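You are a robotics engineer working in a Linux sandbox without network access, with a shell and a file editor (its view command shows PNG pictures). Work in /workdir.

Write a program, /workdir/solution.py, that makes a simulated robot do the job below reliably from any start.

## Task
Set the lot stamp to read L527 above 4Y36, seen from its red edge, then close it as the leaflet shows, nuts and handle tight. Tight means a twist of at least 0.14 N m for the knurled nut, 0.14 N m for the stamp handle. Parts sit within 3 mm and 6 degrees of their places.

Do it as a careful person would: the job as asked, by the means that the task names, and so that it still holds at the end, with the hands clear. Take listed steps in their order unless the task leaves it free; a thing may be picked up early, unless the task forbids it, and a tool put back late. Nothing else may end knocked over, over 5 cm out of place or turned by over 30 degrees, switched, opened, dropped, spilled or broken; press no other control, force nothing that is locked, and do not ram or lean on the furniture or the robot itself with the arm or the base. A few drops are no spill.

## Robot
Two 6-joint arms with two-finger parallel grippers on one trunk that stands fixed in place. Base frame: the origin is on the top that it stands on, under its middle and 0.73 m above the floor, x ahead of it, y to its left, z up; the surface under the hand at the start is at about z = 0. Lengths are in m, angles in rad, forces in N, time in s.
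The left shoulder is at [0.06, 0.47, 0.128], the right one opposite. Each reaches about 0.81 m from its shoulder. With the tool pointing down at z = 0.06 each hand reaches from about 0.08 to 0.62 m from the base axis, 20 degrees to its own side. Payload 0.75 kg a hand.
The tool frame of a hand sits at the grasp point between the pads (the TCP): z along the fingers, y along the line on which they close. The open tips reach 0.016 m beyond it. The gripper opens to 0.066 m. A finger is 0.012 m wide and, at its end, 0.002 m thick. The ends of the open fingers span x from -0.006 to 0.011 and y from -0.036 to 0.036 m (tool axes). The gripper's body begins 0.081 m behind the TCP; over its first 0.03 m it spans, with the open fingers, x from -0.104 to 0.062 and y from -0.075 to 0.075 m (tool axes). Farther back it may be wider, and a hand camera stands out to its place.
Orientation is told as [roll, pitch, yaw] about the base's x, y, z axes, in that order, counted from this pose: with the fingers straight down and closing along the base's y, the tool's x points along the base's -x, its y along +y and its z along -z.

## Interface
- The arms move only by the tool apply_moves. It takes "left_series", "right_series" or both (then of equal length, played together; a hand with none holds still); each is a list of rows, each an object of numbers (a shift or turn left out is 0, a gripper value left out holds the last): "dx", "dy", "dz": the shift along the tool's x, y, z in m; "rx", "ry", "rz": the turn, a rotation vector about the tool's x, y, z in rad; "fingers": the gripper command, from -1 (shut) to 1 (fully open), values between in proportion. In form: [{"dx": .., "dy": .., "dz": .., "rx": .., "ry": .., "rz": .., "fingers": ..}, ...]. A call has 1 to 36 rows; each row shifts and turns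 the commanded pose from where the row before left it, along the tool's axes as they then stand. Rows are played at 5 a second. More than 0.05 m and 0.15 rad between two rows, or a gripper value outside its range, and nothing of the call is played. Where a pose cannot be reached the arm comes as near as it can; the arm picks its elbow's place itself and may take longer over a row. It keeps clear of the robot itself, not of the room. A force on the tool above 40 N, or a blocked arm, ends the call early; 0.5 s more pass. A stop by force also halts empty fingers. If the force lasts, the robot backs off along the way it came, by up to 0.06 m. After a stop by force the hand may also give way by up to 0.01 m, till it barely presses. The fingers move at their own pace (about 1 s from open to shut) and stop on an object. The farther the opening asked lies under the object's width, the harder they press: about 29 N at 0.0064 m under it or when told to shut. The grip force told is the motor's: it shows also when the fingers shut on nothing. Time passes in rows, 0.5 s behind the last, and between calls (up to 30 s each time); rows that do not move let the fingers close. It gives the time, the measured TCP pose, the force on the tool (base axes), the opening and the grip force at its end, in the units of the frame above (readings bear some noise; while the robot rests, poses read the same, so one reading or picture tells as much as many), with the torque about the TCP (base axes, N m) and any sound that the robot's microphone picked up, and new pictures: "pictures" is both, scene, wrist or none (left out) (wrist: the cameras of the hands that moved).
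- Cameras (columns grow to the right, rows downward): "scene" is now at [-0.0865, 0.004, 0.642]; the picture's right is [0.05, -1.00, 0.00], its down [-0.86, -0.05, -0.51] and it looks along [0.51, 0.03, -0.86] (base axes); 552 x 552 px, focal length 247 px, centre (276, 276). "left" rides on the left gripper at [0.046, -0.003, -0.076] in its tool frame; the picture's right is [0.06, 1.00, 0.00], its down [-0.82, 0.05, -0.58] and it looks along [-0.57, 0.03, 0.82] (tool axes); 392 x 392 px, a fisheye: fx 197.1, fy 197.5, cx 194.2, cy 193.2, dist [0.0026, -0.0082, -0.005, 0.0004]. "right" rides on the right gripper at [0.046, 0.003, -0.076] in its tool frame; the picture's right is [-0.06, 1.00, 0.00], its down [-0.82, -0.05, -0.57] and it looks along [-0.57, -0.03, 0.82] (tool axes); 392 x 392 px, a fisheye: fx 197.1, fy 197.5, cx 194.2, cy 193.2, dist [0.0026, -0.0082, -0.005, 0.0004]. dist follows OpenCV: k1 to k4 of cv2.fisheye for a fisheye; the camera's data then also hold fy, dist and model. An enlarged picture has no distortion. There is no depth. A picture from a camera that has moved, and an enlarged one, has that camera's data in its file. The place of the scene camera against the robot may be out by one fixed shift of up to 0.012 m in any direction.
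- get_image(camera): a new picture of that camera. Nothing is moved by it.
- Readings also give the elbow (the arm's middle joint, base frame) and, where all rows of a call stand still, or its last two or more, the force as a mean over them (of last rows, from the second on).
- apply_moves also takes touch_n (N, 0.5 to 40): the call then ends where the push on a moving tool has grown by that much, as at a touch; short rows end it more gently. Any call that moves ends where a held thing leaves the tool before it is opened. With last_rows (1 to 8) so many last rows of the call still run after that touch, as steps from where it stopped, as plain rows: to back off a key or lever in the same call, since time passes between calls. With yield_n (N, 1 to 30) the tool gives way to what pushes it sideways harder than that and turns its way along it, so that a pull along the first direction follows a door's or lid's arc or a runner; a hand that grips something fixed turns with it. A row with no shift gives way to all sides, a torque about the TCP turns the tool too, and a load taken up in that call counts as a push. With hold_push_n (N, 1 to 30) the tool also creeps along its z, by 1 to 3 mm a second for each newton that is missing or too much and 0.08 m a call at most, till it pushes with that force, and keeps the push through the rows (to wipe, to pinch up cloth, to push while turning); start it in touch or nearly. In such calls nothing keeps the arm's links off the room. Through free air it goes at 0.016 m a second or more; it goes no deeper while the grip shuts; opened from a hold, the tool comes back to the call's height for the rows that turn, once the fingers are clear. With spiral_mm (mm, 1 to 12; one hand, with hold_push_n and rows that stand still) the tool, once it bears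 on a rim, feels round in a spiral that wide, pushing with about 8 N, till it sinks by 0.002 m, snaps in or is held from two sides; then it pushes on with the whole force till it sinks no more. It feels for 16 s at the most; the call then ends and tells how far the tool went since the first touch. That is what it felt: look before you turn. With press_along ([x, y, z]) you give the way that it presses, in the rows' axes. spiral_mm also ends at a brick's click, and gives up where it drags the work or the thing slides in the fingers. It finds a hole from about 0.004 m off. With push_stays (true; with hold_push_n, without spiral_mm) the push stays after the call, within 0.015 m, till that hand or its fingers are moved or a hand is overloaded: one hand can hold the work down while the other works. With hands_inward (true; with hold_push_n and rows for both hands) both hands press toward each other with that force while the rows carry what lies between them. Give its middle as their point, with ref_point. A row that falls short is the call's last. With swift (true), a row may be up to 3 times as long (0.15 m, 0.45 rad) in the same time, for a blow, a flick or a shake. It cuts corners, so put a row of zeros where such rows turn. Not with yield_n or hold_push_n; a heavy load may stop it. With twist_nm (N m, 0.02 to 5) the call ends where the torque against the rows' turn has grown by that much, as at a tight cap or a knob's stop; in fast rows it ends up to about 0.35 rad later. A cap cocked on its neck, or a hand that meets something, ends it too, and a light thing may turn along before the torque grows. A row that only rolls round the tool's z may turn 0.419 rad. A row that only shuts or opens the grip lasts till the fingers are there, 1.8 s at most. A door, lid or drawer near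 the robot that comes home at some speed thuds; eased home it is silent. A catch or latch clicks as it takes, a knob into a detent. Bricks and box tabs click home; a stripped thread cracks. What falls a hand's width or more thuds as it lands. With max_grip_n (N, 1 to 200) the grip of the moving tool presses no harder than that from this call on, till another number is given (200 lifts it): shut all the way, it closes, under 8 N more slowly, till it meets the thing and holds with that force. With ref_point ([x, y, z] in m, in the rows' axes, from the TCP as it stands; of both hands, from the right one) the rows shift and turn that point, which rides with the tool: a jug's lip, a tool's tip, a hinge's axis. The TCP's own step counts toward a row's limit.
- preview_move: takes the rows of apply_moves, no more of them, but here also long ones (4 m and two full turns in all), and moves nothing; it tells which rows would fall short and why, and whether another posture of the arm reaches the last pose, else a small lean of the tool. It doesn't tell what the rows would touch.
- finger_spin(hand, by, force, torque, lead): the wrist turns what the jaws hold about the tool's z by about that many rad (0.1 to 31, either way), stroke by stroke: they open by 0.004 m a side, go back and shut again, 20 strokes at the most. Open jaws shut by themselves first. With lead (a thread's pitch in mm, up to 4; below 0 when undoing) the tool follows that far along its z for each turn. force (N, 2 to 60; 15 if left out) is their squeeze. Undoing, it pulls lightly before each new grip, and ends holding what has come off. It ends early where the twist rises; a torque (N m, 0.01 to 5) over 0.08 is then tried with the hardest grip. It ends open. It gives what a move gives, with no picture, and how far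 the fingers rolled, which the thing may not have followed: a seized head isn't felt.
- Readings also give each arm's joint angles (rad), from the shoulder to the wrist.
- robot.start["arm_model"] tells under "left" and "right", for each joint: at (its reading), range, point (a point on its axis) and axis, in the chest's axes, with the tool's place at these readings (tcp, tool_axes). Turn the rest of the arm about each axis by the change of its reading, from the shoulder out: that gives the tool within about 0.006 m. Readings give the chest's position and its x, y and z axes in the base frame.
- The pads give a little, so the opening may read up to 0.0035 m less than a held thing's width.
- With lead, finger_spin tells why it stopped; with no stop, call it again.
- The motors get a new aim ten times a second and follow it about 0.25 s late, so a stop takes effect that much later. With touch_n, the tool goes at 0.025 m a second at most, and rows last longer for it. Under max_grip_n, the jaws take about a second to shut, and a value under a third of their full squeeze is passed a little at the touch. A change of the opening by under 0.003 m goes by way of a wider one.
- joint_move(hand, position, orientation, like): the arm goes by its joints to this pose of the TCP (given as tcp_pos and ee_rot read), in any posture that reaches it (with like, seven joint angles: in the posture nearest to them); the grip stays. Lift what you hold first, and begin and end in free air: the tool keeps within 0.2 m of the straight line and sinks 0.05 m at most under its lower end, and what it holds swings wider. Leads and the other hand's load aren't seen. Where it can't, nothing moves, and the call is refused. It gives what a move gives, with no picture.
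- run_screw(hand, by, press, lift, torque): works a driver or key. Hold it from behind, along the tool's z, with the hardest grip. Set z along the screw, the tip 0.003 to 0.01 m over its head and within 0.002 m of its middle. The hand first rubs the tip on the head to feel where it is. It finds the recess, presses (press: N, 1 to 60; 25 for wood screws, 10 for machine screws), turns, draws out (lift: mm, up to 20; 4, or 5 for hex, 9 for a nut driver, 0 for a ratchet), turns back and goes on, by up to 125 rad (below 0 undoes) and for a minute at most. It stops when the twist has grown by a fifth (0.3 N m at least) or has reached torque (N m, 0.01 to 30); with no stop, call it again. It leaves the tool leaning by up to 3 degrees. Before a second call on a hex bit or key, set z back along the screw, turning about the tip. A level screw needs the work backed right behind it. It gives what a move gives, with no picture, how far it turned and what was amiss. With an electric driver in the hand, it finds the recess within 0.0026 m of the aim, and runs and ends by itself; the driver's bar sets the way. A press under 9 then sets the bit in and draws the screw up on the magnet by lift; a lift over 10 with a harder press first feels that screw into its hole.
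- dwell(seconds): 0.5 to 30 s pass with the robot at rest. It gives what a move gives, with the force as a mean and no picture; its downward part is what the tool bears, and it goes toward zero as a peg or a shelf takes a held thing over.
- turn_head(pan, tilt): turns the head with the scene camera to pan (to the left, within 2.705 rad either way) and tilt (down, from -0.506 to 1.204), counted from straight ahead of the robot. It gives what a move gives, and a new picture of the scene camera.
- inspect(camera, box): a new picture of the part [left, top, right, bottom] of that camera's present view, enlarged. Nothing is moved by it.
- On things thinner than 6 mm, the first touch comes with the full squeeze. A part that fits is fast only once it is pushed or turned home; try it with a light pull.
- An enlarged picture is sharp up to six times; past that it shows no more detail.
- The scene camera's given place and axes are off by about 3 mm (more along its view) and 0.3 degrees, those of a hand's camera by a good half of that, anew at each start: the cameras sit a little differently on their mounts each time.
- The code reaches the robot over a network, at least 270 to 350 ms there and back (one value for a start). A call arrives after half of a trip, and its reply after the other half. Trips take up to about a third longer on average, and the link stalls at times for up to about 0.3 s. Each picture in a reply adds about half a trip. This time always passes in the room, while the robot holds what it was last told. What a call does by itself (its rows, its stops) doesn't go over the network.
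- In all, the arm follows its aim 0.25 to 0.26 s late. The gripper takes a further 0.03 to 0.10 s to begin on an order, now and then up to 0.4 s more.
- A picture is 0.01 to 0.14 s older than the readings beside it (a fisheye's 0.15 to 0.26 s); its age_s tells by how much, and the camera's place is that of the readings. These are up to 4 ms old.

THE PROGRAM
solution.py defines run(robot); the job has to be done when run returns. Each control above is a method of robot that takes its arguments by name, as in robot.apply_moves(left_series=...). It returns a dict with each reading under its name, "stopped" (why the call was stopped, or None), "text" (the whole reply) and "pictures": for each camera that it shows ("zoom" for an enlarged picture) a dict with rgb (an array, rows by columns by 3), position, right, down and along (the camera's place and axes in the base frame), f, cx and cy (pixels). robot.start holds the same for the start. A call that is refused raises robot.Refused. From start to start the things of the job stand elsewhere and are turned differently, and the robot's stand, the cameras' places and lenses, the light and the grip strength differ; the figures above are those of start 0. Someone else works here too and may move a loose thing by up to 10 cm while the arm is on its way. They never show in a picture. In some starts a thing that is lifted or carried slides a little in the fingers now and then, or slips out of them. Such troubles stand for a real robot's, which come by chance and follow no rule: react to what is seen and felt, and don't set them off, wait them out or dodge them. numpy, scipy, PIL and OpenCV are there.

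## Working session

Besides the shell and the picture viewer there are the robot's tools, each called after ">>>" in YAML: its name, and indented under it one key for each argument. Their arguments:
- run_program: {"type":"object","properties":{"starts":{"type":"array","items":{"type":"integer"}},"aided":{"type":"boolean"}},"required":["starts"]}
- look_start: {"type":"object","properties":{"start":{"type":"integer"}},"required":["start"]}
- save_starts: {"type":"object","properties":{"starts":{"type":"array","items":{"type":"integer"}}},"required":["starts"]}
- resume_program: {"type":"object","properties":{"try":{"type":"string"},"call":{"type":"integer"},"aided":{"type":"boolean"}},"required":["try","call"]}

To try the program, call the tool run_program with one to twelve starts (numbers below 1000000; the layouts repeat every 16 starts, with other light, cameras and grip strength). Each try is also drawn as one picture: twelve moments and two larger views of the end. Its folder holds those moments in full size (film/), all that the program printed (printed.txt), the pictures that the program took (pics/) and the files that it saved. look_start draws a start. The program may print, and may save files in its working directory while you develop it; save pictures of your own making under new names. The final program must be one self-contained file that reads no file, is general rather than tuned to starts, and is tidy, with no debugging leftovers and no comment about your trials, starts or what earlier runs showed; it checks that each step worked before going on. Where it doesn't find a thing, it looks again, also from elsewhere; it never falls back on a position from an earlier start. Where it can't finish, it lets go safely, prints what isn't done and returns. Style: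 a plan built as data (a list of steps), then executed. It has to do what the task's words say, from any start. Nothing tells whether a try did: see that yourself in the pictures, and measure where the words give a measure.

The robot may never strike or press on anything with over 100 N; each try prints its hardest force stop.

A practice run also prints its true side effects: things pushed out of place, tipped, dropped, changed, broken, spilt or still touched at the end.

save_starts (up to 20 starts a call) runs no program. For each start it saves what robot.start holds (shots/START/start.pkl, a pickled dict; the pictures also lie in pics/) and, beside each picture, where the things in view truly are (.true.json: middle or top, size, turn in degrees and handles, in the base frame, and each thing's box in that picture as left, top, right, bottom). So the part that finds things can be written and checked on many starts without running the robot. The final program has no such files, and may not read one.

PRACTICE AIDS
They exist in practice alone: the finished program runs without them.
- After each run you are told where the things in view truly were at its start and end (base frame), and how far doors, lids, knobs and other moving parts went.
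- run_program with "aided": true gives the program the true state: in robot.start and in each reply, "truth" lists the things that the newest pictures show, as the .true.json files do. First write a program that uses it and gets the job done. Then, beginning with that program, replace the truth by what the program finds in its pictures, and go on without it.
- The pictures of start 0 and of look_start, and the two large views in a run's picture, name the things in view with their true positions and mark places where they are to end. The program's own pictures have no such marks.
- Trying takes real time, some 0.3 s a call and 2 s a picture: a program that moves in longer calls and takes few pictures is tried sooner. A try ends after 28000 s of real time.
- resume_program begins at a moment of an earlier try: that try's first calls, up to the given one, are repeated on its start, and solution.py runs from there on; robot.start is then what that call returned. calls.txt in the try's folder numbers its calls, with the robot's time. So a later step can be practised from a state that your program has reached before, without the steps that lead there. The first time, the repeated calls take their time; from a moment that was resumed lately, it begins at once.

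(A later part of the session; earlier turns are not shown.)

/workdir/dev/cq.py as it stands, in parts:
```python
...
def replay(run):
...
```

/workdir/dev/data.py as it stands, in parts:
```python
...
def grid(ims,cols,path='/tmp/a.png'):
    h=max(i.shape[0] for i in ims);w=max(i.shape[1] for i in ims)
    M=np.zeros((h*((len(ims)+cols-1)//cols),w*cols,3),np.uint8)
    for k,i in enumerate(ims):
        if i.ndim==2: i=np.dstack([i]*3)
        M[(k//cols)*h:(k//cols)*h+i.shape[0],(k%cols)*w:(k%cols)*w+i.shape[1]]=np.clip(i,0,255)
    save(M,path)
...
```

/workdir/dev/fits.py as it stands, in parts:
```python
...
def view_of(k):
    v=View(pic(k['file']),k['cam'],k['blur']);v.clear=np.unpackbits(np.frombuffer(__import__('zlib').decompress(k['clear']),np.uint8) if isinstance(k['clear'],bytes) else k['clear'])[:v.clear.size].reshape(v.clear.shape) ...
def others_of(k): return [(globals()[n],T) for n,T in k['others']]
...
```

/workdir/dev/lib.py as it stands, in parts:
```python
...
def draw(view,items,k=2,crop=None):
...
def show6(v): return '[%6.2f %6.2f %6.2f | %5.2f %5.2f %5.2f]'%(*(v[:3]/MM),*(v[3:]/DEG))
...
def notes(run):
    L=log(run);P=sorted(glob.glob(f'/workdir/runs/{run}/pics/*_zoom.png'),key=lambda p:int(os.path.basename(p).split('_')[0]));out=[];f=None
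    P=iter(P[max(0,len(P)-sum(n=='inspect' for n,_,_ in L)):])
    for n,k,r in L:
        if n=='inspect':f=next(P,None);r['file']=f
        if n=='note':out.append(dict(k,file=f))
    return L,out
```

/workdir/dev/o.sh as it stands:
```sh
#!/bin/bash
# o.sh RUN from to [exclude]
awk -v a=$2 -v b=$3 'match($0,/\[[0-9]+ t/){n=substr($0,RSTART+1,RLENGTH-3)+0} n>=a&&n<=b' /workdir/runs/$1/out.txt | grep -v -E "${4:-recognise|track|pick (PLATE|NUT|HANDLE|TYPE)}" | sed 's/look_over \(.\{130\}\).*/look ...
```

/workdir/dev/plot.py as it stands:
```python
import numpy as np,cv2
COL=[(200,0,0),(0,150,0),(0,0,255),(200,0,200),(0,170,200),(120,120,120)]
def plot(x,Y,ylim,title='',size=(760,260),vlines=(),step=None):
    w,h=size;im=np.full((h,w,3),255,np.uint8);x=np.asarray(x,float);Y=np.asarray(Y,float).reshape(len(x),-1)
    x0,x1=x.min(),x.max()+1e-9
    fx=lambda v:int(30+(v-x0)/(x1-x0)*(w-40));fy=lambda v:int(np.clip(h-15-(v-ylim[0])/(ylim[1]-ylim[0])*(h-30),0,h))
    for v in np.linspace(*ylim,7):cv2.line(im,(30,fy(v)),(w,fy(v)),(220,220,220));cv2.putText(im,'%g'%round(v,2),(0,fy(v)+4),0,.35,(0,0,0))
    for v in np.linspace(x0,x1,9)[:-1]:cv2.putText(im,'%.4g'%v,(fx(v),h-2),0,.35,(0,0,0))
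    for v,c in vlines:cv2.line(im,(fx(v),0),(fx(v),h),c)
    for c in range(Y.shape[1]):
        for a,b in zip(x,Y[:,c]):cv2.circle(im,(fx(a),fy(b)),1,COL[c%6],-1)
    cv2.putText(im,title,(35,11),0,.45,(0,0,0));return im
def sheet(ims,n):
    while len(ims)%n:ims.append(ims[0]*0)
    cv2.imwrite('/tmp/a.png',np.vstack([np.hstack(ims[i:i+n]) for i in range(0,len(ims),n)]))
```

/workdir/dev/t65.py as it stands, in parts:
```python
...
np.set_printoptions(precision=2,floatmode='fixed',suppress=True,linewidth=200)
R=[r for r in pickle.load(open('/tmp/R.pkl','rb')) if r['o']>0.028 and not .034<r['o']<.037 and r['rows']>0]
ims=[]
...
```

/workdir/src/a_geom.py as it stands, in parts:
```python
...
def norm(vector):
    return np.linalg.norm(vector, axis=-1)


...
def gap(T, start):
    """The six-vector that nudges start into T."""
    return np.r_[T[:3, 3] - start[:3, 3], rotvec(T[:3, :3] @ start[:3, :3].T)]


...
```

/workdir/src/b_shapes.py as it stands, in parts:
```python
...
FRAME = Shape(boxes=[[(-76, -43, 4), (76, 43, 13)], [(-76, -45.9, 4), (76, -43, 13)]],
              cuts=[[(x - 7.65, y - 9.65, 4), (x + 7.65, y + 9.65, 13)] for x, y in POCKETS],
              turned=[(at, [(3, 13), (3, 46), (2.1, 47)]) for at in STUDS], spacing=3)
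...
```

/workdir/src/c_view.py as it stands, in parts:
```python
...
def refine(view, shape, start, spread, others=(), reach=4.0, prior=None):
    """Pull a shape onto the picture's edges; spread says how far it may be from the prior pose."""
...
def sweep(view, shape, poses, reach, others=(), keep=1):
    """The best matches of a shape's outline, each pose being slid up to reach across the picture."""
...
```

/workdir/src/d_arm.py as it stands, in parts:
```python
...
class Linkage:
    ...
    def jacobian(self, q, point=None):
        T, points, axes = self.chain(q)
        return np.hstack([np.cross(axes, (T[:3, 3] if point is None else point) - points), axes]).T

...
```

```bash
cd /workdir/dev; cat fits.py; cat ../src/c_view.py; ./o.sh 020_start111 480 520 "recognise|track" | head -20; python3 fits.py 020_start110 379 409 020_start111 541 563
```

```text
from lib import *
import sys
def view_of(k):
    v=View(pic(k['file']),k['cam'],k['blur']);v.clear=np.unpackbits(np.frombuffer(__import__('zlib').decompress(k['clear']),np.uint8) if isinstance(k['clear'],bytes) else k['clear'])[:v.clear.size].reshape(v.clear.shape);return v
def others_of(k): return [(globals()[n],T) for n,T in k['others']]
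def show(k,size=300):
    v=view_of(k);im=draw(v,[(globals()[k['tag']],k['pose'],others_of(k))],size/len(v.rgb))
    m=cv2.resize(v.clear,im.shape[:2]);im[cv2.morphologyEx(m,cv2.MORPH_GRADIENT,np.ones((2,2)))>0]=(255,0,0)
    return label(im,'%d %s %.2f'%(k['n'],k['by'],k['match']))
if __name__=='__main__':
    ims=[]
    for a in sys.argv[1:]:
        if 'start' in a:L,N=notes(a)
        else: ims+=[k for k in N if k['n']==int(a) and 'cam' in k][-1:]
    s=380 if len(ims)<=8 else 300
    grid([show(k,s) for k in ims],min(len(ims),4 if s==380 else 5))


# ---------------------------------------------------------------- fitting shapes to pictures

def camera_pose(picture):
    axes = np.stack([picture["right"], picture["down"], picture["along"]], axis=1)
    u, _, vt = np.linalg.svd(axes)
    return pose(picture["position"], u @ vt)


def sample(image, pixels):
    """Bilinear values of an image at an array of (column, row) pairs."""
    pixels = np.asarray(pixels, np.float32)
    table = pixels.reshape(-1, pixels.shape[-2], 2)
    values = np.concatenate([cv2.remap(image, table[i:i + 30000], None, cv2.INTER_LINEAR,
                                       borderMode=cv2.BORDER_REPLICATE)
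                             for i in range(0, len(table), 30000)])
    return values.reshape(pixels.shape[:-1] + image.shape[2:])


class View:
    """An undistorted picture with its camera's pose, and the pixels that can be trusted."""

    def __init__(self, picture, camera, blur=0.8):
        self.camera = camera
        self.rgb = picture["rgb"].astype(np.float32)
        self.f = picture["f"]
        self.centre = np.array([picture["cx"], picture["cy"]]) - 0.5
        self.blur = blur
        self.smooth = cv2.GaussianBlur(self.rgb, (0, 0), blur)
        self.clear = np.zeros(self.rgb.shape[:2], np.uint8)
        self.clear[3:-3, 3:-3] = 1

    @property
    def eye(self):
        return self.camera[:3, 3]

    def project(self, points):
        local = carry(inv(self.camera), points)
        return self.centre + self.f * local[..., :2] / np.maximum(local[..., 2:], 1e-3)

    def ground(self, pixel, z):
        """The point at height z that shows at a pixel."""
        ray = self.camera[:3, :3] @ np.r_[(pixel - self.centre) / self.f, 1]
        return self.eye + ray * (z - self.eye[2]) / min(ray[2], -1e-3)

    def scale(self, point):
        """Pixels to the metre at a point."""
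        return self.f / max(carry(inv(self.camera), point)[2], 0.01)

    def shows(self, pixels):
        height, width = self.clear.shape
        index = np.clip(np.rint(pixels), 0, [width - 1, height - 1]).astype(int)
        return self.clear[index[..., 1], index[..., 0]] > 0

    def blank(self, points, margin):
        """Distrust the pixels within the hull of some points."""
        hull = cv2.convexHull(np.rint(self.project(points)).clip(-3e4, 3e4).astype(np.int32))
        cv2.fillConvexPoly(self.clear, hull, 0)
        cv2.polylines(self.clear, [hull], True, 0, int(2 * margin + 1))

    def colours(self, points):
        return sample(self.smooth, self.project(points))

    def outline(self, shape, T, others=()):
        """A shape's visible edge points in its own axes, with their pixels and edge normals."""
        points, tangents = shape.outline(carry(inv(T), self.eye))
        shown = self.shows(self.project(carry(T, points)))
        for other, where in others:
            back = inv(where)
            shown[shown] = ~other.hides(carry(back @ T, points[shown]), carry(back, self.eye), 0.8 * MM)
        points, tangents = points[shown], tangents[shown]
        pixels = self.project(carry(T, points))
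        along = unit(self.project(carry(T, points + 0.1 * MM * tangents)) - pixels)
        return points, pixels, along[:, ::-1] * [-1, 1]

    def edges_across(self, pixels, normals, reach):
        """Offsets and strengths of the picture's edges along each normal."""
        steps = np.arange(-np.ceil(reach) - 2, np.ceil(reach) + 3)
        line = pixels[:, None] + steps[:, None] * normals[:, None]
        aside = 1.5 * self.blur * normals[:, None, ::-1] * [-1, 1]
        profile = sum(sample(self.smooth, line + k * aside) for k in (-1, 0, 1)) / 3
        slope = norm(profile[:, 2:] - profile[:, :-2])
        before, here, after = slope[:, :-2], slope[:, 1:-1], slope[:, 2:]
        peak = (here > before) & (here >= after) & self.shows(line[:, 2:-2])
        offsets = steps[2:-2] + peak * 0.5 * (after - before) / np.maximum(2 * here - before - after, 1e-6)
        contrast = here * self.blur / (profile[:, 2:-2].mean(-1) + 30)
        return offsets, peak * np.clip((contrast - FAINT_EDGE) / CLEAR_EDGE, 0, 1)


FAINT_EDGE, CLEAR_EDGE = 0.03, 0.10


class Fit:
    """A shape's pose as fitted, what the picture alone tells of it, and how well it matched."""

    def __init__(self, T, information=None, match=0.0, count=0):
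        self.pose, self.information, self.match, self.count = T, information, match, count


def uncrowded(pixels, normals, distance):
    """False for edge points with a second, parallel edge too near to be told apart."""
    pairs = cKDTree(pixels).query_pairs(3 * distance, output_type="ndarray")
    a, b = pairs.T
    across = np.abs(np.sum((pixels[b] - pixels[a]) * normals[a], axis=1))
    parallel = np.abs(np.sum(normals[a] * normals[b], axis=1)) > 0.995
    alone = np.ones(len(pixels), bool)
    alone[pairs[parallel & (across > 0.25 * distance) & (across < distance)].ravel()] = False
    return alone


def refine(view, shape, start, spread, others=(), reach=4.0, prior=None):
    """Pull a shape onto the picture's edges; spread says how far it may be from the prior pose."""
    T, prior = start, start if prior is None else prior
    stiffness = np.diag(np.asarray(spread, float) ** -2.0) if np.ndim(spread) == 1 else np.linalg.inv(spread)
    fine = 0.7 * view.blur
    for width in np.geomspace(max(reach / 2, fine), fine, 4).tolist() + [fine]:
        points, pixels, normals = view.outline(shape, T, others)
        if len(points) < 12:
            return Fit(T)
        offsets, strength = view.edges_across(pixels, normals, 2.5 * width)
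        trust = np.where(uncrowded(pixels, normals, 3.5 * view.blur), 1, 0.15)
        rows = np.arange(len(points))
        for _ in range(4):
            world = carry(T, points)
            now = view.project(world)
            misses = offsets - np.sum((now - pixels) * normals, axis=1)[:, None]
            weights = strength / (1 + (misses / (1.5 * width)) ** 2) ** 2
            best = weights.argmax(1)
            miss, weight = misses[rows, best], weights[rows, best]
            pull = np.stack([np.sum((view.project(world + 1e-5 * axis) - now) * normals, axis=1)
                             for axis in (X, Y, Z)], axis=1) / 1e-5
            jacobian = np.hstack([pull, np.cross(world - T[:3, 3], pull)])
            weighted = jacobian.T * (trust * weight / (2 * width) ** 2)
            information = weighted @ jacobian
            T = nudged(T, np.linalg.solve(information + stiffness, weighted @ miss - stiffness @ gap(T, prior)))
    return Fit(T, information, np.average(weight, weights=trust), len(points))


def sweep(view, shape, poses, reach, others=(), keep=1):
    """The best matches of a shape's outline, each pose being slid up to reach across the picture."""
    middle = carry(poses[0], shape.middle)
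    scale = view.scale(middle)
    shrink = min(1.0, 1 / (scale * 0.45 * shape.spacing))
    slide = int(np.ceil(reach * scale * shrink))
    outlines = [view.outline(shape, T, others)[1:] for T in poses]
    if min(len(pixels) for pixels, _ in outlines) < 12:
        return []
    everything = np.concatenate([pixels for pixels, _ in outlines])
    corner = everything.min(0) - (slide + 2) / shrink
    width, height = (np.ptp(everything, axis=0) * shrink + 2 * slide + 6).astype(int)
    grid = corner + np.stack(np.meshgrid(np.arange(width), np.arange(height)), axis=-1) / shrink
    patch = sum(sample(view.smooth, grid + np.array(o) / shrink) for o in itertools.product((-0.3, 0.3), repeat=2))
    patch = np.log(patch / 4 + 30)
    slopes = np.stack([cv2.Sobel(patch, -1, 1, 0), cv2.Sobel(patch, -1, 0, 1)], axis=-1) / 4
    power = np.sqrt(np.sum(slopes ** 2, axis=(-1, -2))) + 1e-6
    shown = view.shows(grid)
    maps = []
    for angle in np.arange(12) * np.pi / 12:
        agree = (norm(slopes @ np.float32([np.cos(angle), np.sin(angle)])) / power) ** 8
        support = np.where(shown, agree * power ** 2 / (power ** 2 + 0.15 ** 2), np.float32(0.2))
        maps.append(cv2.GaussianBlur(support, (0, 0), 0.6))
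    windows = np.lib.stride_tricks.sliding_window_view(np.stack(maps), (2 * slide + 1,) * 2, axis=(1, 2))
    found = []
    for T, (pixels, normals) in zip(poses, outlines):
        column, row = (np.rint((pixels - corner) * shrink).astype(int) - slide).T
        way = np.rint(np.arctan2(normals[:, 1], normals[:, 0]) * 12 / np.pi).astype(int) % 12
        score = windows[way, row, column].mean(0)
        middle = carry(T, shape.middle)
        for v, u in np.argwhere((score == ndimage.maximum_filter(score, 7)) & (score > 0.85 * score.max())):
            there = view.ground(view.project(middle) + (np.array([u, v]) - slide) / shrink, middle[2])
            found.append((score[v, u], pose(there - middle) @ T))
    return sorted(found, key=lambda entry: -entry[0])[:keep]
[482] pick o25.2 F[ 1.6 -1.  -9.5] M0.02[0.83 -0.05 0.07 | 0.22 0.24 -0.11]
[485] examine_stamp FRAME m0.77 n184 [0.62 -0.07 -1.25 | 0.05 0.05 0.26]
[486] examine_held PLATE m0.49 n238 [-6.52 9.05 -6.46 | 7.35 1.30 0.08]
[488] sight FRAME m0.73 n160 [-0.10 0.02 -0.07 | 0.04 0.05 -0.02]
[493] aim [-0.08 -0.27 0.00 | -0.66 -0.13 0.16] z3.4
[496] push_home back plate False [-0.50 -0.82 10.56 | -1.57 0.12 0.29] o25.2 F[-1.9 -9.  15.2] M0.03
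[499] aim [-0.33 0.04 0.00 | -0.24 0.14 0.06] z3.8
[502] push_home back plate False [-0.25 -0.70 10.71 | -1.27 0.40 -0.03] o25.2 F[-1.8 -9.  15.9] M-0.02
[506] examine_stamp FRAME m0.78 n193 [-0.59 0.19 -1.27 | 0.04 0.05 -0.03]
[507] examine_held PLATE m0.44 n238 [-0.43 -0.14 -0.44 | -0.42 -0.64 -0.05]
[509] sight FRAME m0.78 n193 [-0.17 -0.18 0.01 | 0.01 0.03 -0.03]
```

View /tmp/a.png

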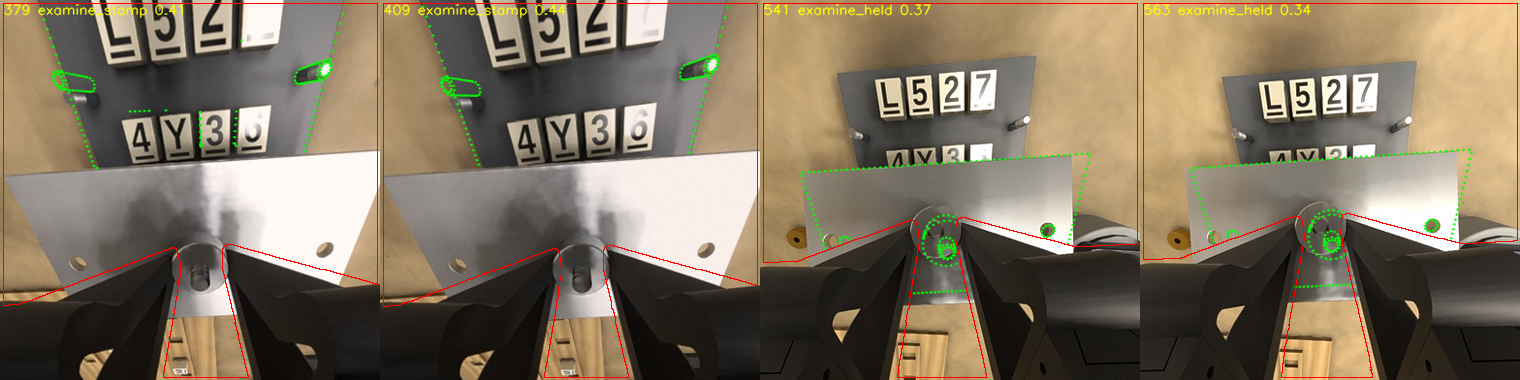

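```bash
cd /workdir/dev; cat ../src/e_signs.py; python3 fits.py 020_start111 486 507 020_start110 382 020_start109 628 020_start105 466; ./o.sh 020_start109 616 660 "recognise|track|pick" | head -20
```

```text
# ---------------------------------------------------------------- telling the parts in a picture

SIGN_ART = {"L5274Y": """
    .##+........ .+########.. ...+####+... .#########+. ......###+.. ##+......##+
    .##+........ .+########.. ..########.. .#########+. .....+###+.. +##.....+##+
    .##+........ .+##........ .+##+..+##+. .......+##+. .....####+.. .##+....##+.
    .##+........ .+##........ .+##....##+. .......+#+.. ....##+##+.. .+##+..+##..
    .##+........ .+##........ ........##+. ......+##... ...+#+.##+.. ..##+..##+..
    .##+........ .+#######+.. .......+##.. ......##+... ...##..##+.. ..+##+###...
    .##+........ .+########.. ......+##+.. .....+##.... ..##+..##+.. ...+####+...
    .##+........ .+++...+##+. .....+##+... .....##+.... .+#+...##+.. ....###+....
    .##+........ ........###. ....###+.... ....+##..... .##....##+.. ....+##+....
    .##+........ ........###. ...###+..... ....##+..... +##########+ ....+##.....
    .##+........ .+++....###. ..###+...... ...+##+..... +##########+ ....+##.....
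    .###........ .###+..+##+. .+##+....... ...+##...... ......+##+.. ....+##.....
    .##########+ .+########.. .#########+. ...###...... .......##+.. ....+##.....
    .##########+ ..+#####+... .##########. ...###...... .......##+.. ....+##.....
""", "3689M": """
    ...#####+... ...+####+... ..+######... ..+#####+... ............
    ..########.. ..+#######.. .+###++###.. .+###+###+.. ###.....+##+
    .###...+##.. ..##+..+##+. .###...+##.. .###...###.. ###+....###+
    .+++...+##+. .+##........ .###...+##+. .##+....##+. ####....###+
    .......+##.. .+##........ .+##...+##.. .##+....##+. ##+#...+#+#+
    ......+##+.. .##+.+##+... ..###++##+.. .##+...+##+. ##+#+..##+#+
    ....+###+... .#########.. ...#####+... .###+..###+. ##.#+..#++#+
    ....+####+.. .###+..+##+. .+##+.+###.. ..########+. ##.##.+#.+#+
    .......+##+. .###....###. .##+....##+. ...+##+.##+. ##.+#+##.+#+
    ........##+. .###....###. .##+....##+. ........##+. ##..###+.+#+
    .##+....##+. .+##....###. .##+....##+. ..++...+##.. ##..###..+#+
    .###...+##+. ..##+..+##+. .###...+##+. .+##..+##+.. ##..+##..+#+
    .+########.. ..+#######.. .+#######+.. ..#######... ++...+....+.
    ..+#####+... ...+####+... ...+####+... ...+###+.... ............
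"""}


def sign_template(rows):
    """An underlined sign as printed on a type's back, at two pixels to the millimetre."""
    ink = np.pad([[".+#".index(mark) for mark in row] for row in rows + [mark * 12 for mark in "..+#"]], [(1,), (2,)])
    return -cv2.GaussianBlur(cv2.resize(ink.astype(np.float32), None, fx=2, fy=2), (0, 0), 0.7)


SIGNS = {sign: sign_template(art.split()[i::len(signs)]) for signs, art in SIGN_ART.items()
         for i, sign in enumerate(signs)}
LEGIBLE = 0.75
GOOD_MATCH = {FRAME: 0.4, TYPE: 0.38, PLATE: 0.38, NUT: 0.35, HANDLE: 0.25, STUD: 0.35, COLLAR_ON_TOP: 0.15}


def read_sign(view, T):
    """How well the back of a type matches a sign, that sign, and the pose in which it reads upright."""
    if unit(view.eye - T[:3, 3]) @ T[:3, 2] < 0.35:
        return 0, None, T
    back = np.dstack(np.broadcast_arrays(np.arange(-9.75, 10, 0.5), np.arange(11.75, -12, -0.5)[:, None], 28)) * MM
    readings = []
    for turn in np.arange(4) * 90 * DEG:
        turned = T @ flat([0, 0, 0], turn)
        face = cv2.GaussianBlur(view.colours(carry(turned, back)).mean(-1), (0, 0), 0.7)
        face /= cv2.blur(cv2.morphologyEx(face, cv2.MORPH_CLOSE, np.ones((11, 11))), (5, 5)) + 1
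        for sign, template in SIGNS.items():
            _, score, _, (column, row) = cv2.minMaxLoc(cv2.matchTemplate(face, template, cv2.TM_CCOEFF_NORMED))
            readings.append((score, sign, turned @ pose(np.array([column - 4, 4 - row, 0]) * 0.5 * MM)))
    return max(readings, key=lambda reading: reading[0])


def spread_in(axes, shifts, turns):
    """A covariance of poses, from standard deviations in millimetres and degrees along some axes."""
    root = np.kron(np.eye(2), axes[:3, :3]) * np.r_[np.array(shifts) * MM, np.array(turns) * DEG]
    return root @ root.T


def at_rest(height=1.0, lean=0.3):
    return spread_in(np.eye(3), (4, 4, height), (lean, lean, 5))


def measure(view, shape, guesses, reach, spread, others=(), keep=2):
    """The best fit of a shape near any of the guessed poses."""
    wide = max(4, 1.2 * MM * view.scale(carry(guesses[0], shape.middle)))
    fits = [refine(view, shape, T, spread, others, wide) for _, T in sweep(view, shape, guesses, reach, others, keep)]
    fit = max(fits, key=lambda fit: fit.match, default=Fit(guesses[0]))
    return refine(view, shape, fit.pose, spread, others) if fit.match else fit


def gauge(view, shape, guesses, reach, spread, others=()):
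    """Measure, with fresh starts from nearer and farther off, since parallel edges can trap a fit."""
    fit = first = measure(view, shape, guesses, reach, spread, others)
    ray = unit(carry(first.pose, shape.middle) - view.eye)
    for depth in (-5, 5) + (-12, 12) * int(first.match < 0.6):
        other = measure(view, shape, [pose(depth * MM * ray) @ first.pose], 3 * MM, spread, others, keep=1)
        fit = other if other.match > fit.match + 0.04 else fit
    return fit


def way_up(view, T):
    """The pose of a nut that lies flat. Its outline is the same either way up; from near by, the collar tells."""
    over = pose(16 * MM * Z, rot(np.pi * X))
    T = T if T[2, 2] > 0 else T @ over
    collar = refine(view, COLLAR_ON_TOP, T, [0.4 * MM] * 3 + [0.1 * DEG] * 3)
    return T @ over if collar.match > GOOD_MATCH[COLLAR_ON_TOP] and view.scale(T[:3, 3]) > 2.5 / MM else T


def recognise(view, kind, pixel, floor, reach, spread, others=()):
    """The part of some kind that shows near a pixel, in whichever way it rests."""
    found = []
    for rest, yaws in kind.rests:
        top = carry(rest, kind.shape.middle) * [1, 1, 0] + carry(rest, kind.shape.corners)[:, 2].max() * kind.bulk * Z
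        there = view.ground(pixel, floor + top[2])
        guesses = [flat(there, yaw) @ pose(-top) @ rest for yaw in yaws]
        fit = measure(view, kind.shape, guesses, reach, spread, others, keep=3)
        score, sign, T = read_sign(view, fit.pose) if kind is TYPES else (0, None, None)
        if score > LEGIBLE:
            fit = refine(view, TYPE, T, spread, others)
            found.append(Thing(kind, fit.pose, fit.match, sign, score))
            if tilt_of(T) < 20 * DEG and fit.match > GOOD_MATCH[TYPE]:
                break
        elif kind is NUTS and len(yaws) == 1:
            found.append(Thing(kind, way_up(view, fit.pose), fit.match))
        else:
            found.append(Thing(kind, fit.pose, fit.match))
    return max(found, key=Thing.sureness)
[627] examine_stamp FRAME m0.80 n170 [-0.25 0.71 -0.05 | -0.01 -0.03 -0.02]
[628] examine_held PLATE m0.71 n247 [-0.23 -0.09 -6.07 | 0.09 -0.14 -0.40]
[630] sight FRAME m0.80 n143 [0.17 0.04 -0.00 | 0.01 -0.01 -0.03]
[645] aim [0.16 0.77 0.01 | -0.48 0.18 -0.08] z6.7
[646] push_home back plate False [0.62 1.91 22.81 | -0.04 0.09 0.05] o25.2 F[-1.4 -6.  10.6] M0.06
[652] aim [0.30 0.13 0.00 | -0.23 -0.00 -0.00] z4.1
[653] push_home back plate False [0.67 0.88 22.75 | 0.25 -0.21 -0.00] o25.2 F[ -3.1 -10.6   8.8] M0.03
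[657] examine_stamp FRAME m0.78 n183 [-0.04 0.04 -0.22 | 0.00 -0.05 -0.11]
[658] examine_held PLATE m0.67 n253 [-0.55 -0.04 -4.43 | -0.05 1.42 -1.55]
[660] sight FRAME m0.80 n141 [-0.02 -0.11 -0.00 | 0.01 -0.01 0.06]
```

View /tmp/a.png

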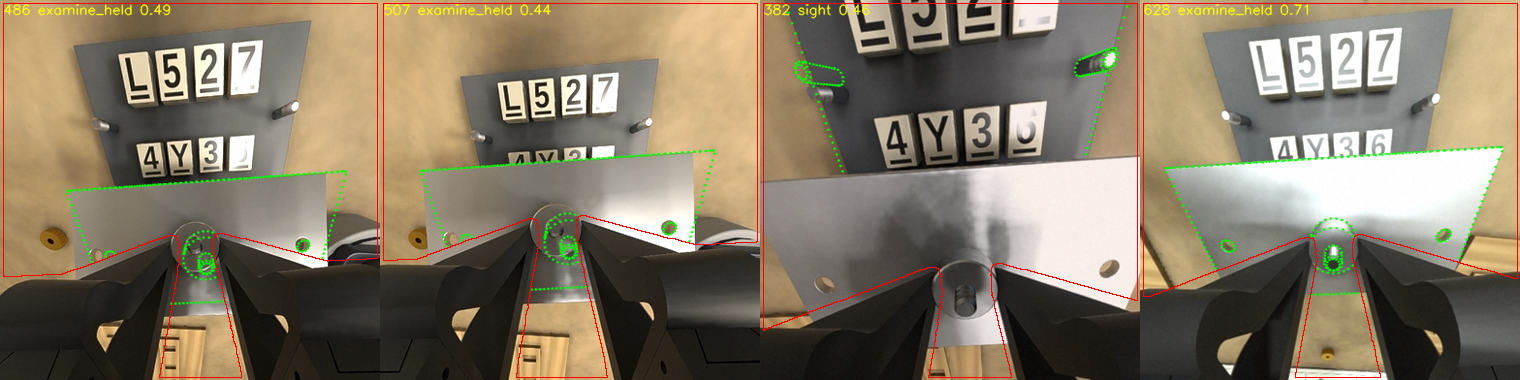

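```bash
cd /workdir/dev; python3 pc.py 020_start111 480 505 back | cut -c1-120; cat > t1.py <<'E'
from fits import *
L,N=notes('020_start110')
k=[k for k in N if k['n']==379 and 'cam' in k][-1]
v=view_of(k);o=others_of(k)
print(len(k['guesses']),k['reach'])
g=k['guesses'][0]
for s,T in sweep(v,FRAME,k['guesses'],k['reach'],o,8):
    f=refine(v,FRAME,T,k['spread'],o);print('%.2f'%s,show6(gap(T,g)),'%.2f'%f.match,f.count,show6(gap(f.pose,g)))
f=refine(v,FRAME,g,k['spread'],o,8);print(f.match,f.count,show6(gap(f.pose,g)))
grid([draw(v,[(FRAME,g,o)],1.8),draw(v,[(FRAME,f.pose,o)],1.8)],2)
E
python3 t1.py
```

```text
480 7 pad [ 200.9 -474.    19.8] roll 0.08 o41.7 M-0.07 [0. 1. 5.] [ 201. -473.   24.] y84 t0 
481 2 pad [ 201.  -474.    19.6] roll 0.08 o25.2 M0.01 [-0.  2.  7.] [ 201. -474.   24.] y84 t0 
482 5 pad [ 201.7 -474.3   40.3] roll 0.08 o25.2 M0.02 [  2.  -1. -10.] [ 202. -474.   44.] y83 t0 
483 0 pad [ 202.  -474.3   40.6] roll 0.08 o25.2 M-0.05 [ 1. -1. -8.] [ 202. -474.   45.] y83 t0 
484 27 pad [165.8 -50.7 104.9] roll -0.36 o25.2 M-0.00 [ -2. -10.  -3.] [163. -54. 107.] y-173 t33 
487 1 pad [165.7 -50.  105.1] roll -0.36 o25.2 M0.02 [-2. -8. -3.] [163. -53. 107.] y-173 t33 
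489 7 pad [ 176.1 -117.3   76.4] roll -0.43 o25.2 M-0.08 [ 2. 11. -2.] [ 174. -120.   79.] y-173 t26 
490 3 pad [ 177.2 -117.7   69.8] roll -0.44 o25.2 M0.02 [1. 2. 3.] [ 175. -121.   72.] y-173 t26 
491 1 pad [ 176.  -118.4   69.7] roll -0.43 o25.2 M0.04 [-1. -4. -5.] [ 174. -121.   72.] y-173 t25 
492 1 pad [ 176.1 -117.9   69.9] roll -0.44 o25.2 M-0.01 [ 0.  0. -3.] [ 174. -121.   72.] y-173 t26 
493 1 pad [ 176.5 -118.    70.2] roll -0.44 o25.2 M0.03 [-0. -3. -4.] [ 174. -121.   72.] y-173 t25 
494 5 pad [ 176.1 -119.1   62.9] roll -0.44 o25.2 M-0.01 [-1. -1.  1.] [ 174. -122.   65.] y-173 t24 
495 5 pad [ 176.  -118.8   58.9] roll -0.44 o25.2 M-0.04 [ -3. -10.   5.] [ 174. -122.   62.] y-173 t24 
496 5 pad [ 176.  -118.7   58.9] roll -0.44 o25.2 M0.03 [-2. -9. 15.] [ 174. -122.   61.] y-173 t24 
497 3 pad [ 176.4 -119.3   71.4] roll -0.44 o25.2 M-0.03 [ 1.  1. -7.] [ 174. -122.   74.] y-173 t24 
498 3 pad [ 176.2 -119.    70.8] roll -0.44 o25.2 M-0.01 [ 2. 10. -3.] [ 174. -122.   73.] y-173 t26 
499 1 pad [ 176.3 -117.8   70.5] roll -0.44 o25.2 M0.02 [ 0.  2. -3.] [ 174. -121.   73.] y-173 t26 
500 5 pad [ 176.1 -118.5   62.1] roll -0.44 o25.2 M0.00 [-1. -2.  1.] [ 174. -122.   65.] y-173 t25 
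501 5 pad [ 176.2 -118.7   59. ] roll -0.44 o25.2 M-0.04 [ -4. -11.   7.] [ 174. -122.   62.] y-173 t24 
502 5 pad [ 176.3 -118.7   59. ] roll -0.44 o25.2 M-0.02 [-2. -9. 16.] [ 174. -122.   61.] y-173 t24 
503 3 pad [ 176.5 -119.    70.7] roll -0.44 o25.2 M-0.00 [ 0.  1. -7.] [ 174. -122.   73.] y-173 t24 
504 0 pad [ 176.3 -118.8   71.4] roll -0.44 o25.2 M-0.01 [ 1. -0. -8.] [ 174. -122.   74.] y-173 t24 
505 11 pad [168.6 -58.7 113.6] roll -0.38 o25.2 M0.06 [ -1. -10.  -4.] [166. -62. 116.] y-173 t25 
15 0.01
0.44 [  2.55  -1.14  -0.00 |  0.00  0.00 -1.90] 0.41 174 [  2.64  -1.49  -0.07 |  0.03  0.01 -2.32]
0.41 [  2.42  -2.06  -0.00 |  0.00  0.00 -2.84] 0.41 174 [  2.64  -1.49  -0.07 |  0.03  0.02 -2.32]
0.39 [  2.67  -0.21  -0.00 |  0.00  0.00 -0.95] 0.38 164 [  2.38  -0.40  -1.02 |  0.01  0.01 -1.26]
0.39 [  2.80   0.72  -0.00 |  0.00  0.00  0.00] 0.69 150 [  2.18   1.56  -1.82 |  0.03 -0.03  0.57]
0.37 [  4.40   2.53  -0.00 |  0.00  0.00  0.95] 0.42 200 [  3.97   2.56   1.91 |  0.02  0.00  1.26]
0.35 [  4.54   3.50  -0.00 |  0.00  0.00  1.90] 0.40 203 [  3.49   3.46   1.63 |  0.01 -0.03  2.19]
0.34 [  2.30  -2.96  -0.00 |  0.00  0.00 -3.79] 0.41 175 [  2.64  -1.50  -0.06 |  0.03  0.02 -2.32]
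0.34 [  1.39   1.79  -0.00 |  0.00  0.00 -5.69] 0.28 190 [  2.00   1.61   1.07 |  0.00 -0.02 -4.96]
0.6911765294109358 150 [  2.17   1.56  -1.82 |  0.03 -0.03  0.57]
```

View /tmp/a.png

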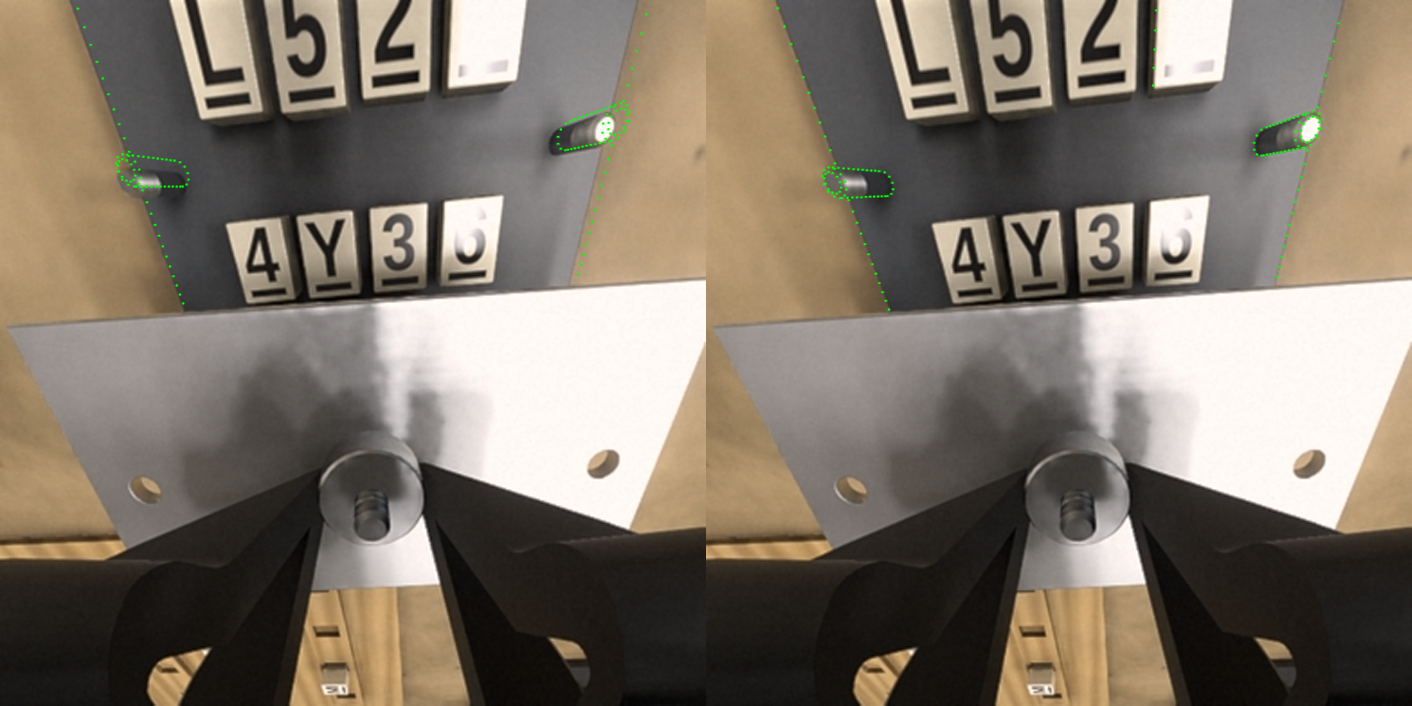

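```bash
cd /workdir/dev; cat > t1.py <<'E'
import re,glob,collections,numpy as np
D=collections.defaultdict(list)
for f in glob.glob('../runs/020_*/out.txt')+glob.glob('../runs/019_*/out.txt'):
    for l in open(f):
        m=re.search(r'\[(\d+) t\d+\] (\w+) (\w+) m([\d.]+) n(\d+)',l)
        if m and m[2]!='recognise':D[m[2],m[3]].append((float(m[4]),f.split('start')[1].split('/')[0]))
for k,v in sorted(D.items()):
    a=np.array([x[0] for x in v]);low={}
    for x,r in sorted(v):low.setdefault(r,x)
    print(k,len(v),np.percentile(a,[0,5,25,50,90]).round(2),list(low.items())[:5])
E
python3 t1.py
cat > t2.py <<'E'
from cq import *
import pickle
R=[]
for d in sorted(glob.glob('../runs/020_*')):
    run=os.path.basename(d);out,links=replay(run)
    for h in out:
        for p,e in zip(out[h],out[h][1:]):
            dq=e['c']-p['c']
            if e['rows']>=4 and 0.018<e['o']<0.037 and dq[5]*np.sign(1)!=0 and abs(dq[5])>0.008 and norm(e['T'][:3,3]-p['T'][:3,3])<0.012 and e['n']>420 and (e['o']<0.0215 or abs(e['o']-p['o'])<.0003 and e['T'][2,3]>0.09):
                J=links[h].jacobian(e['q']);tau=J.T@np.r_[e['F'],e['M']]
                R.append(dict(run=run,h=h,n=e['n'],lead=e['c']-e['q'],tau=tau,tw=-e['M']@e['T'][:3,2],F=e['T'][:3,:3].T@e['F'],M=e['T'][:3,:3].T@e['M'],dq=dq[5],o=e['o'],Fb=e['F']))
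pickle.dump(R,open('/tmp/R.pkl','wb'))
from plot import *
ims=[]
for run in sorted({r['run'] for r in R})[:9]:
    S=[r for r in R if r['run']==run]
    if len(S)>10:ims.append(plot([np.clip(r['lead'][5]*1e3,-60,60) for r in S],[r['tw'] for r in S],(-.1,.5),run,size=(500,260)))
sheet(ims,3)
E
python3 t2.py
```

```text
('calibrate', 'FRAME') 290 [0.61 0.66 0.72 0.76 0.81] [('108', 0.61), ('91', 0.62), ('96', 0.62), ('93', 0.63), ('81', 0.64)]
('examine_held', 'HANDLE') 19 [0.48 0.52 0.56 0.58 0.65] [('96', 0.48), ('91', 0.53), ('103', 0.56), ('111', 0.56), ('83', 0.56)]
('examine_held', 'NUT') 40 [0.59 0.83 0.88 0.9  0.94] [('106', 0.59), ('105', 0.83), ('85', 0.83), ('102', 0.85), ('83', 0.85)]
('examine_held', 'PLATE') 36 [0.34 0.36 0.62 0.68 0.72] [('111', 0.34), ('103', 0.62), ('108', 0.62), ('82', 0.64), ('91', 0.65)]
('examine_held', 'TYPE') 203 [0.53 0.64 0.71 0.75 0.84] [('81', 0.53), ('105', 0.57), ('96', 0.59), ('102', 0.62), ('82', 0.62)]
('examine_stamp', 'FRAME') 458 [0.04 0.39 0.69 0.73 0.8 ] [('92', 0.04), ('93', 0.04), ('94', 0.12), ('82', 0.14), ('110', 0.41)]
('examine_stamp', 'PLATE') 224 [0.36 0.57 0.73 0.78 0.91] [('109', 0.36), ('102', 0.5), ('83', 0.56), ('82', 0.57), ('81', 0.64)]
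('pick', 'HANDLE') 38 [0.36 0.46 0.49 0.52 0.57] [('108', 0.36), ('83', 0.43), ('103', 0.46), ('105', 0.47), ('85', 0.47)]
('pick', 'NUT') 80 [0.59 0.66 0.7  0.73 0.76] [('108', 0.59), ('109', 0.66), ('111', 0.66), ('83', 0.66), ('105', 0.67)]
('pick', 'PLATE') 91 [0.07 0.75 0.82 0.83 0.86] [('94', 0.07), ('83', 0.55), ('93', 0.73), ('92', 0.77), ('105', 0.78)]
('pick', 'TYPE') 398 [0.07 0.61 0.75 0.79 0.87] [('92', 0.07), ('110', 0.21), ('109', 0.34), ('93', 0.42), ('85', 0.52)]
('sight', 'FRAME') 194 [0.33 0.44 0.56 0.62 0.73] [('82', 0.33), ('109', 0.4), ('110', 0.42), ('103', 0.43), ('85', 0.44)]
('sight', 'PLATE') 15 [0.57 0.58 0.65 0.71 0.83] [('110', 0.57), ('102', 0.58), ('111', 0.61), ('108', 0.68), ('91', 0.68)]
('sight', 'STUD') 31 [0.33 0.44 0.55 0.62 0.72] [('109', 0.33), ('82', 0.44), ('102', 0.45), ('105', 0.52), ('85', 0.53)]
('sits', 'HANDLE') 14 [0.57 0.58 0.61 0.63 0.67] [('91', 0.57), ('85', 0.58), ('96', 0.59), ('108', 0.61), ('83', 0.61)]
('sits', 'NUT') 39 [0.58 0.63 0.66 0.69 0.73] [('110', 0.58), ('109', 0.6), ('100', 0.63), ('103', 0.63), ('104', 0.64)]
('sits', 'PLATE') 18 [0.78 0.79 0.81 0.84 0.86] [('82', 0.78), ('109', 0.79), ('104', 0.8), ('105', 0.81), ('110', 0.81)]
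('sits', 'TYPE') 317 [0.51 0.77 0.85 0.9  0.95] [('83', 0.51), ('96', 0.65), ('100', 0.73), ('104', 0.73), ('108', 0.73)]
('track', 'HANDLE') 102 [0.42 0.45 0.49 0.52 0.61] [('91', 0.42), ('105', 0.43), ('102', 0.45), ('108', 0.45), ('111', 0.46)]
('track', 'NUT') 436 [0.54 0.61 0.67 0.7  0.75] [('108', 0.54), ('102', 0.55), ('105', 0.56), ('100', 0.57), ('109', 0.57)]
```

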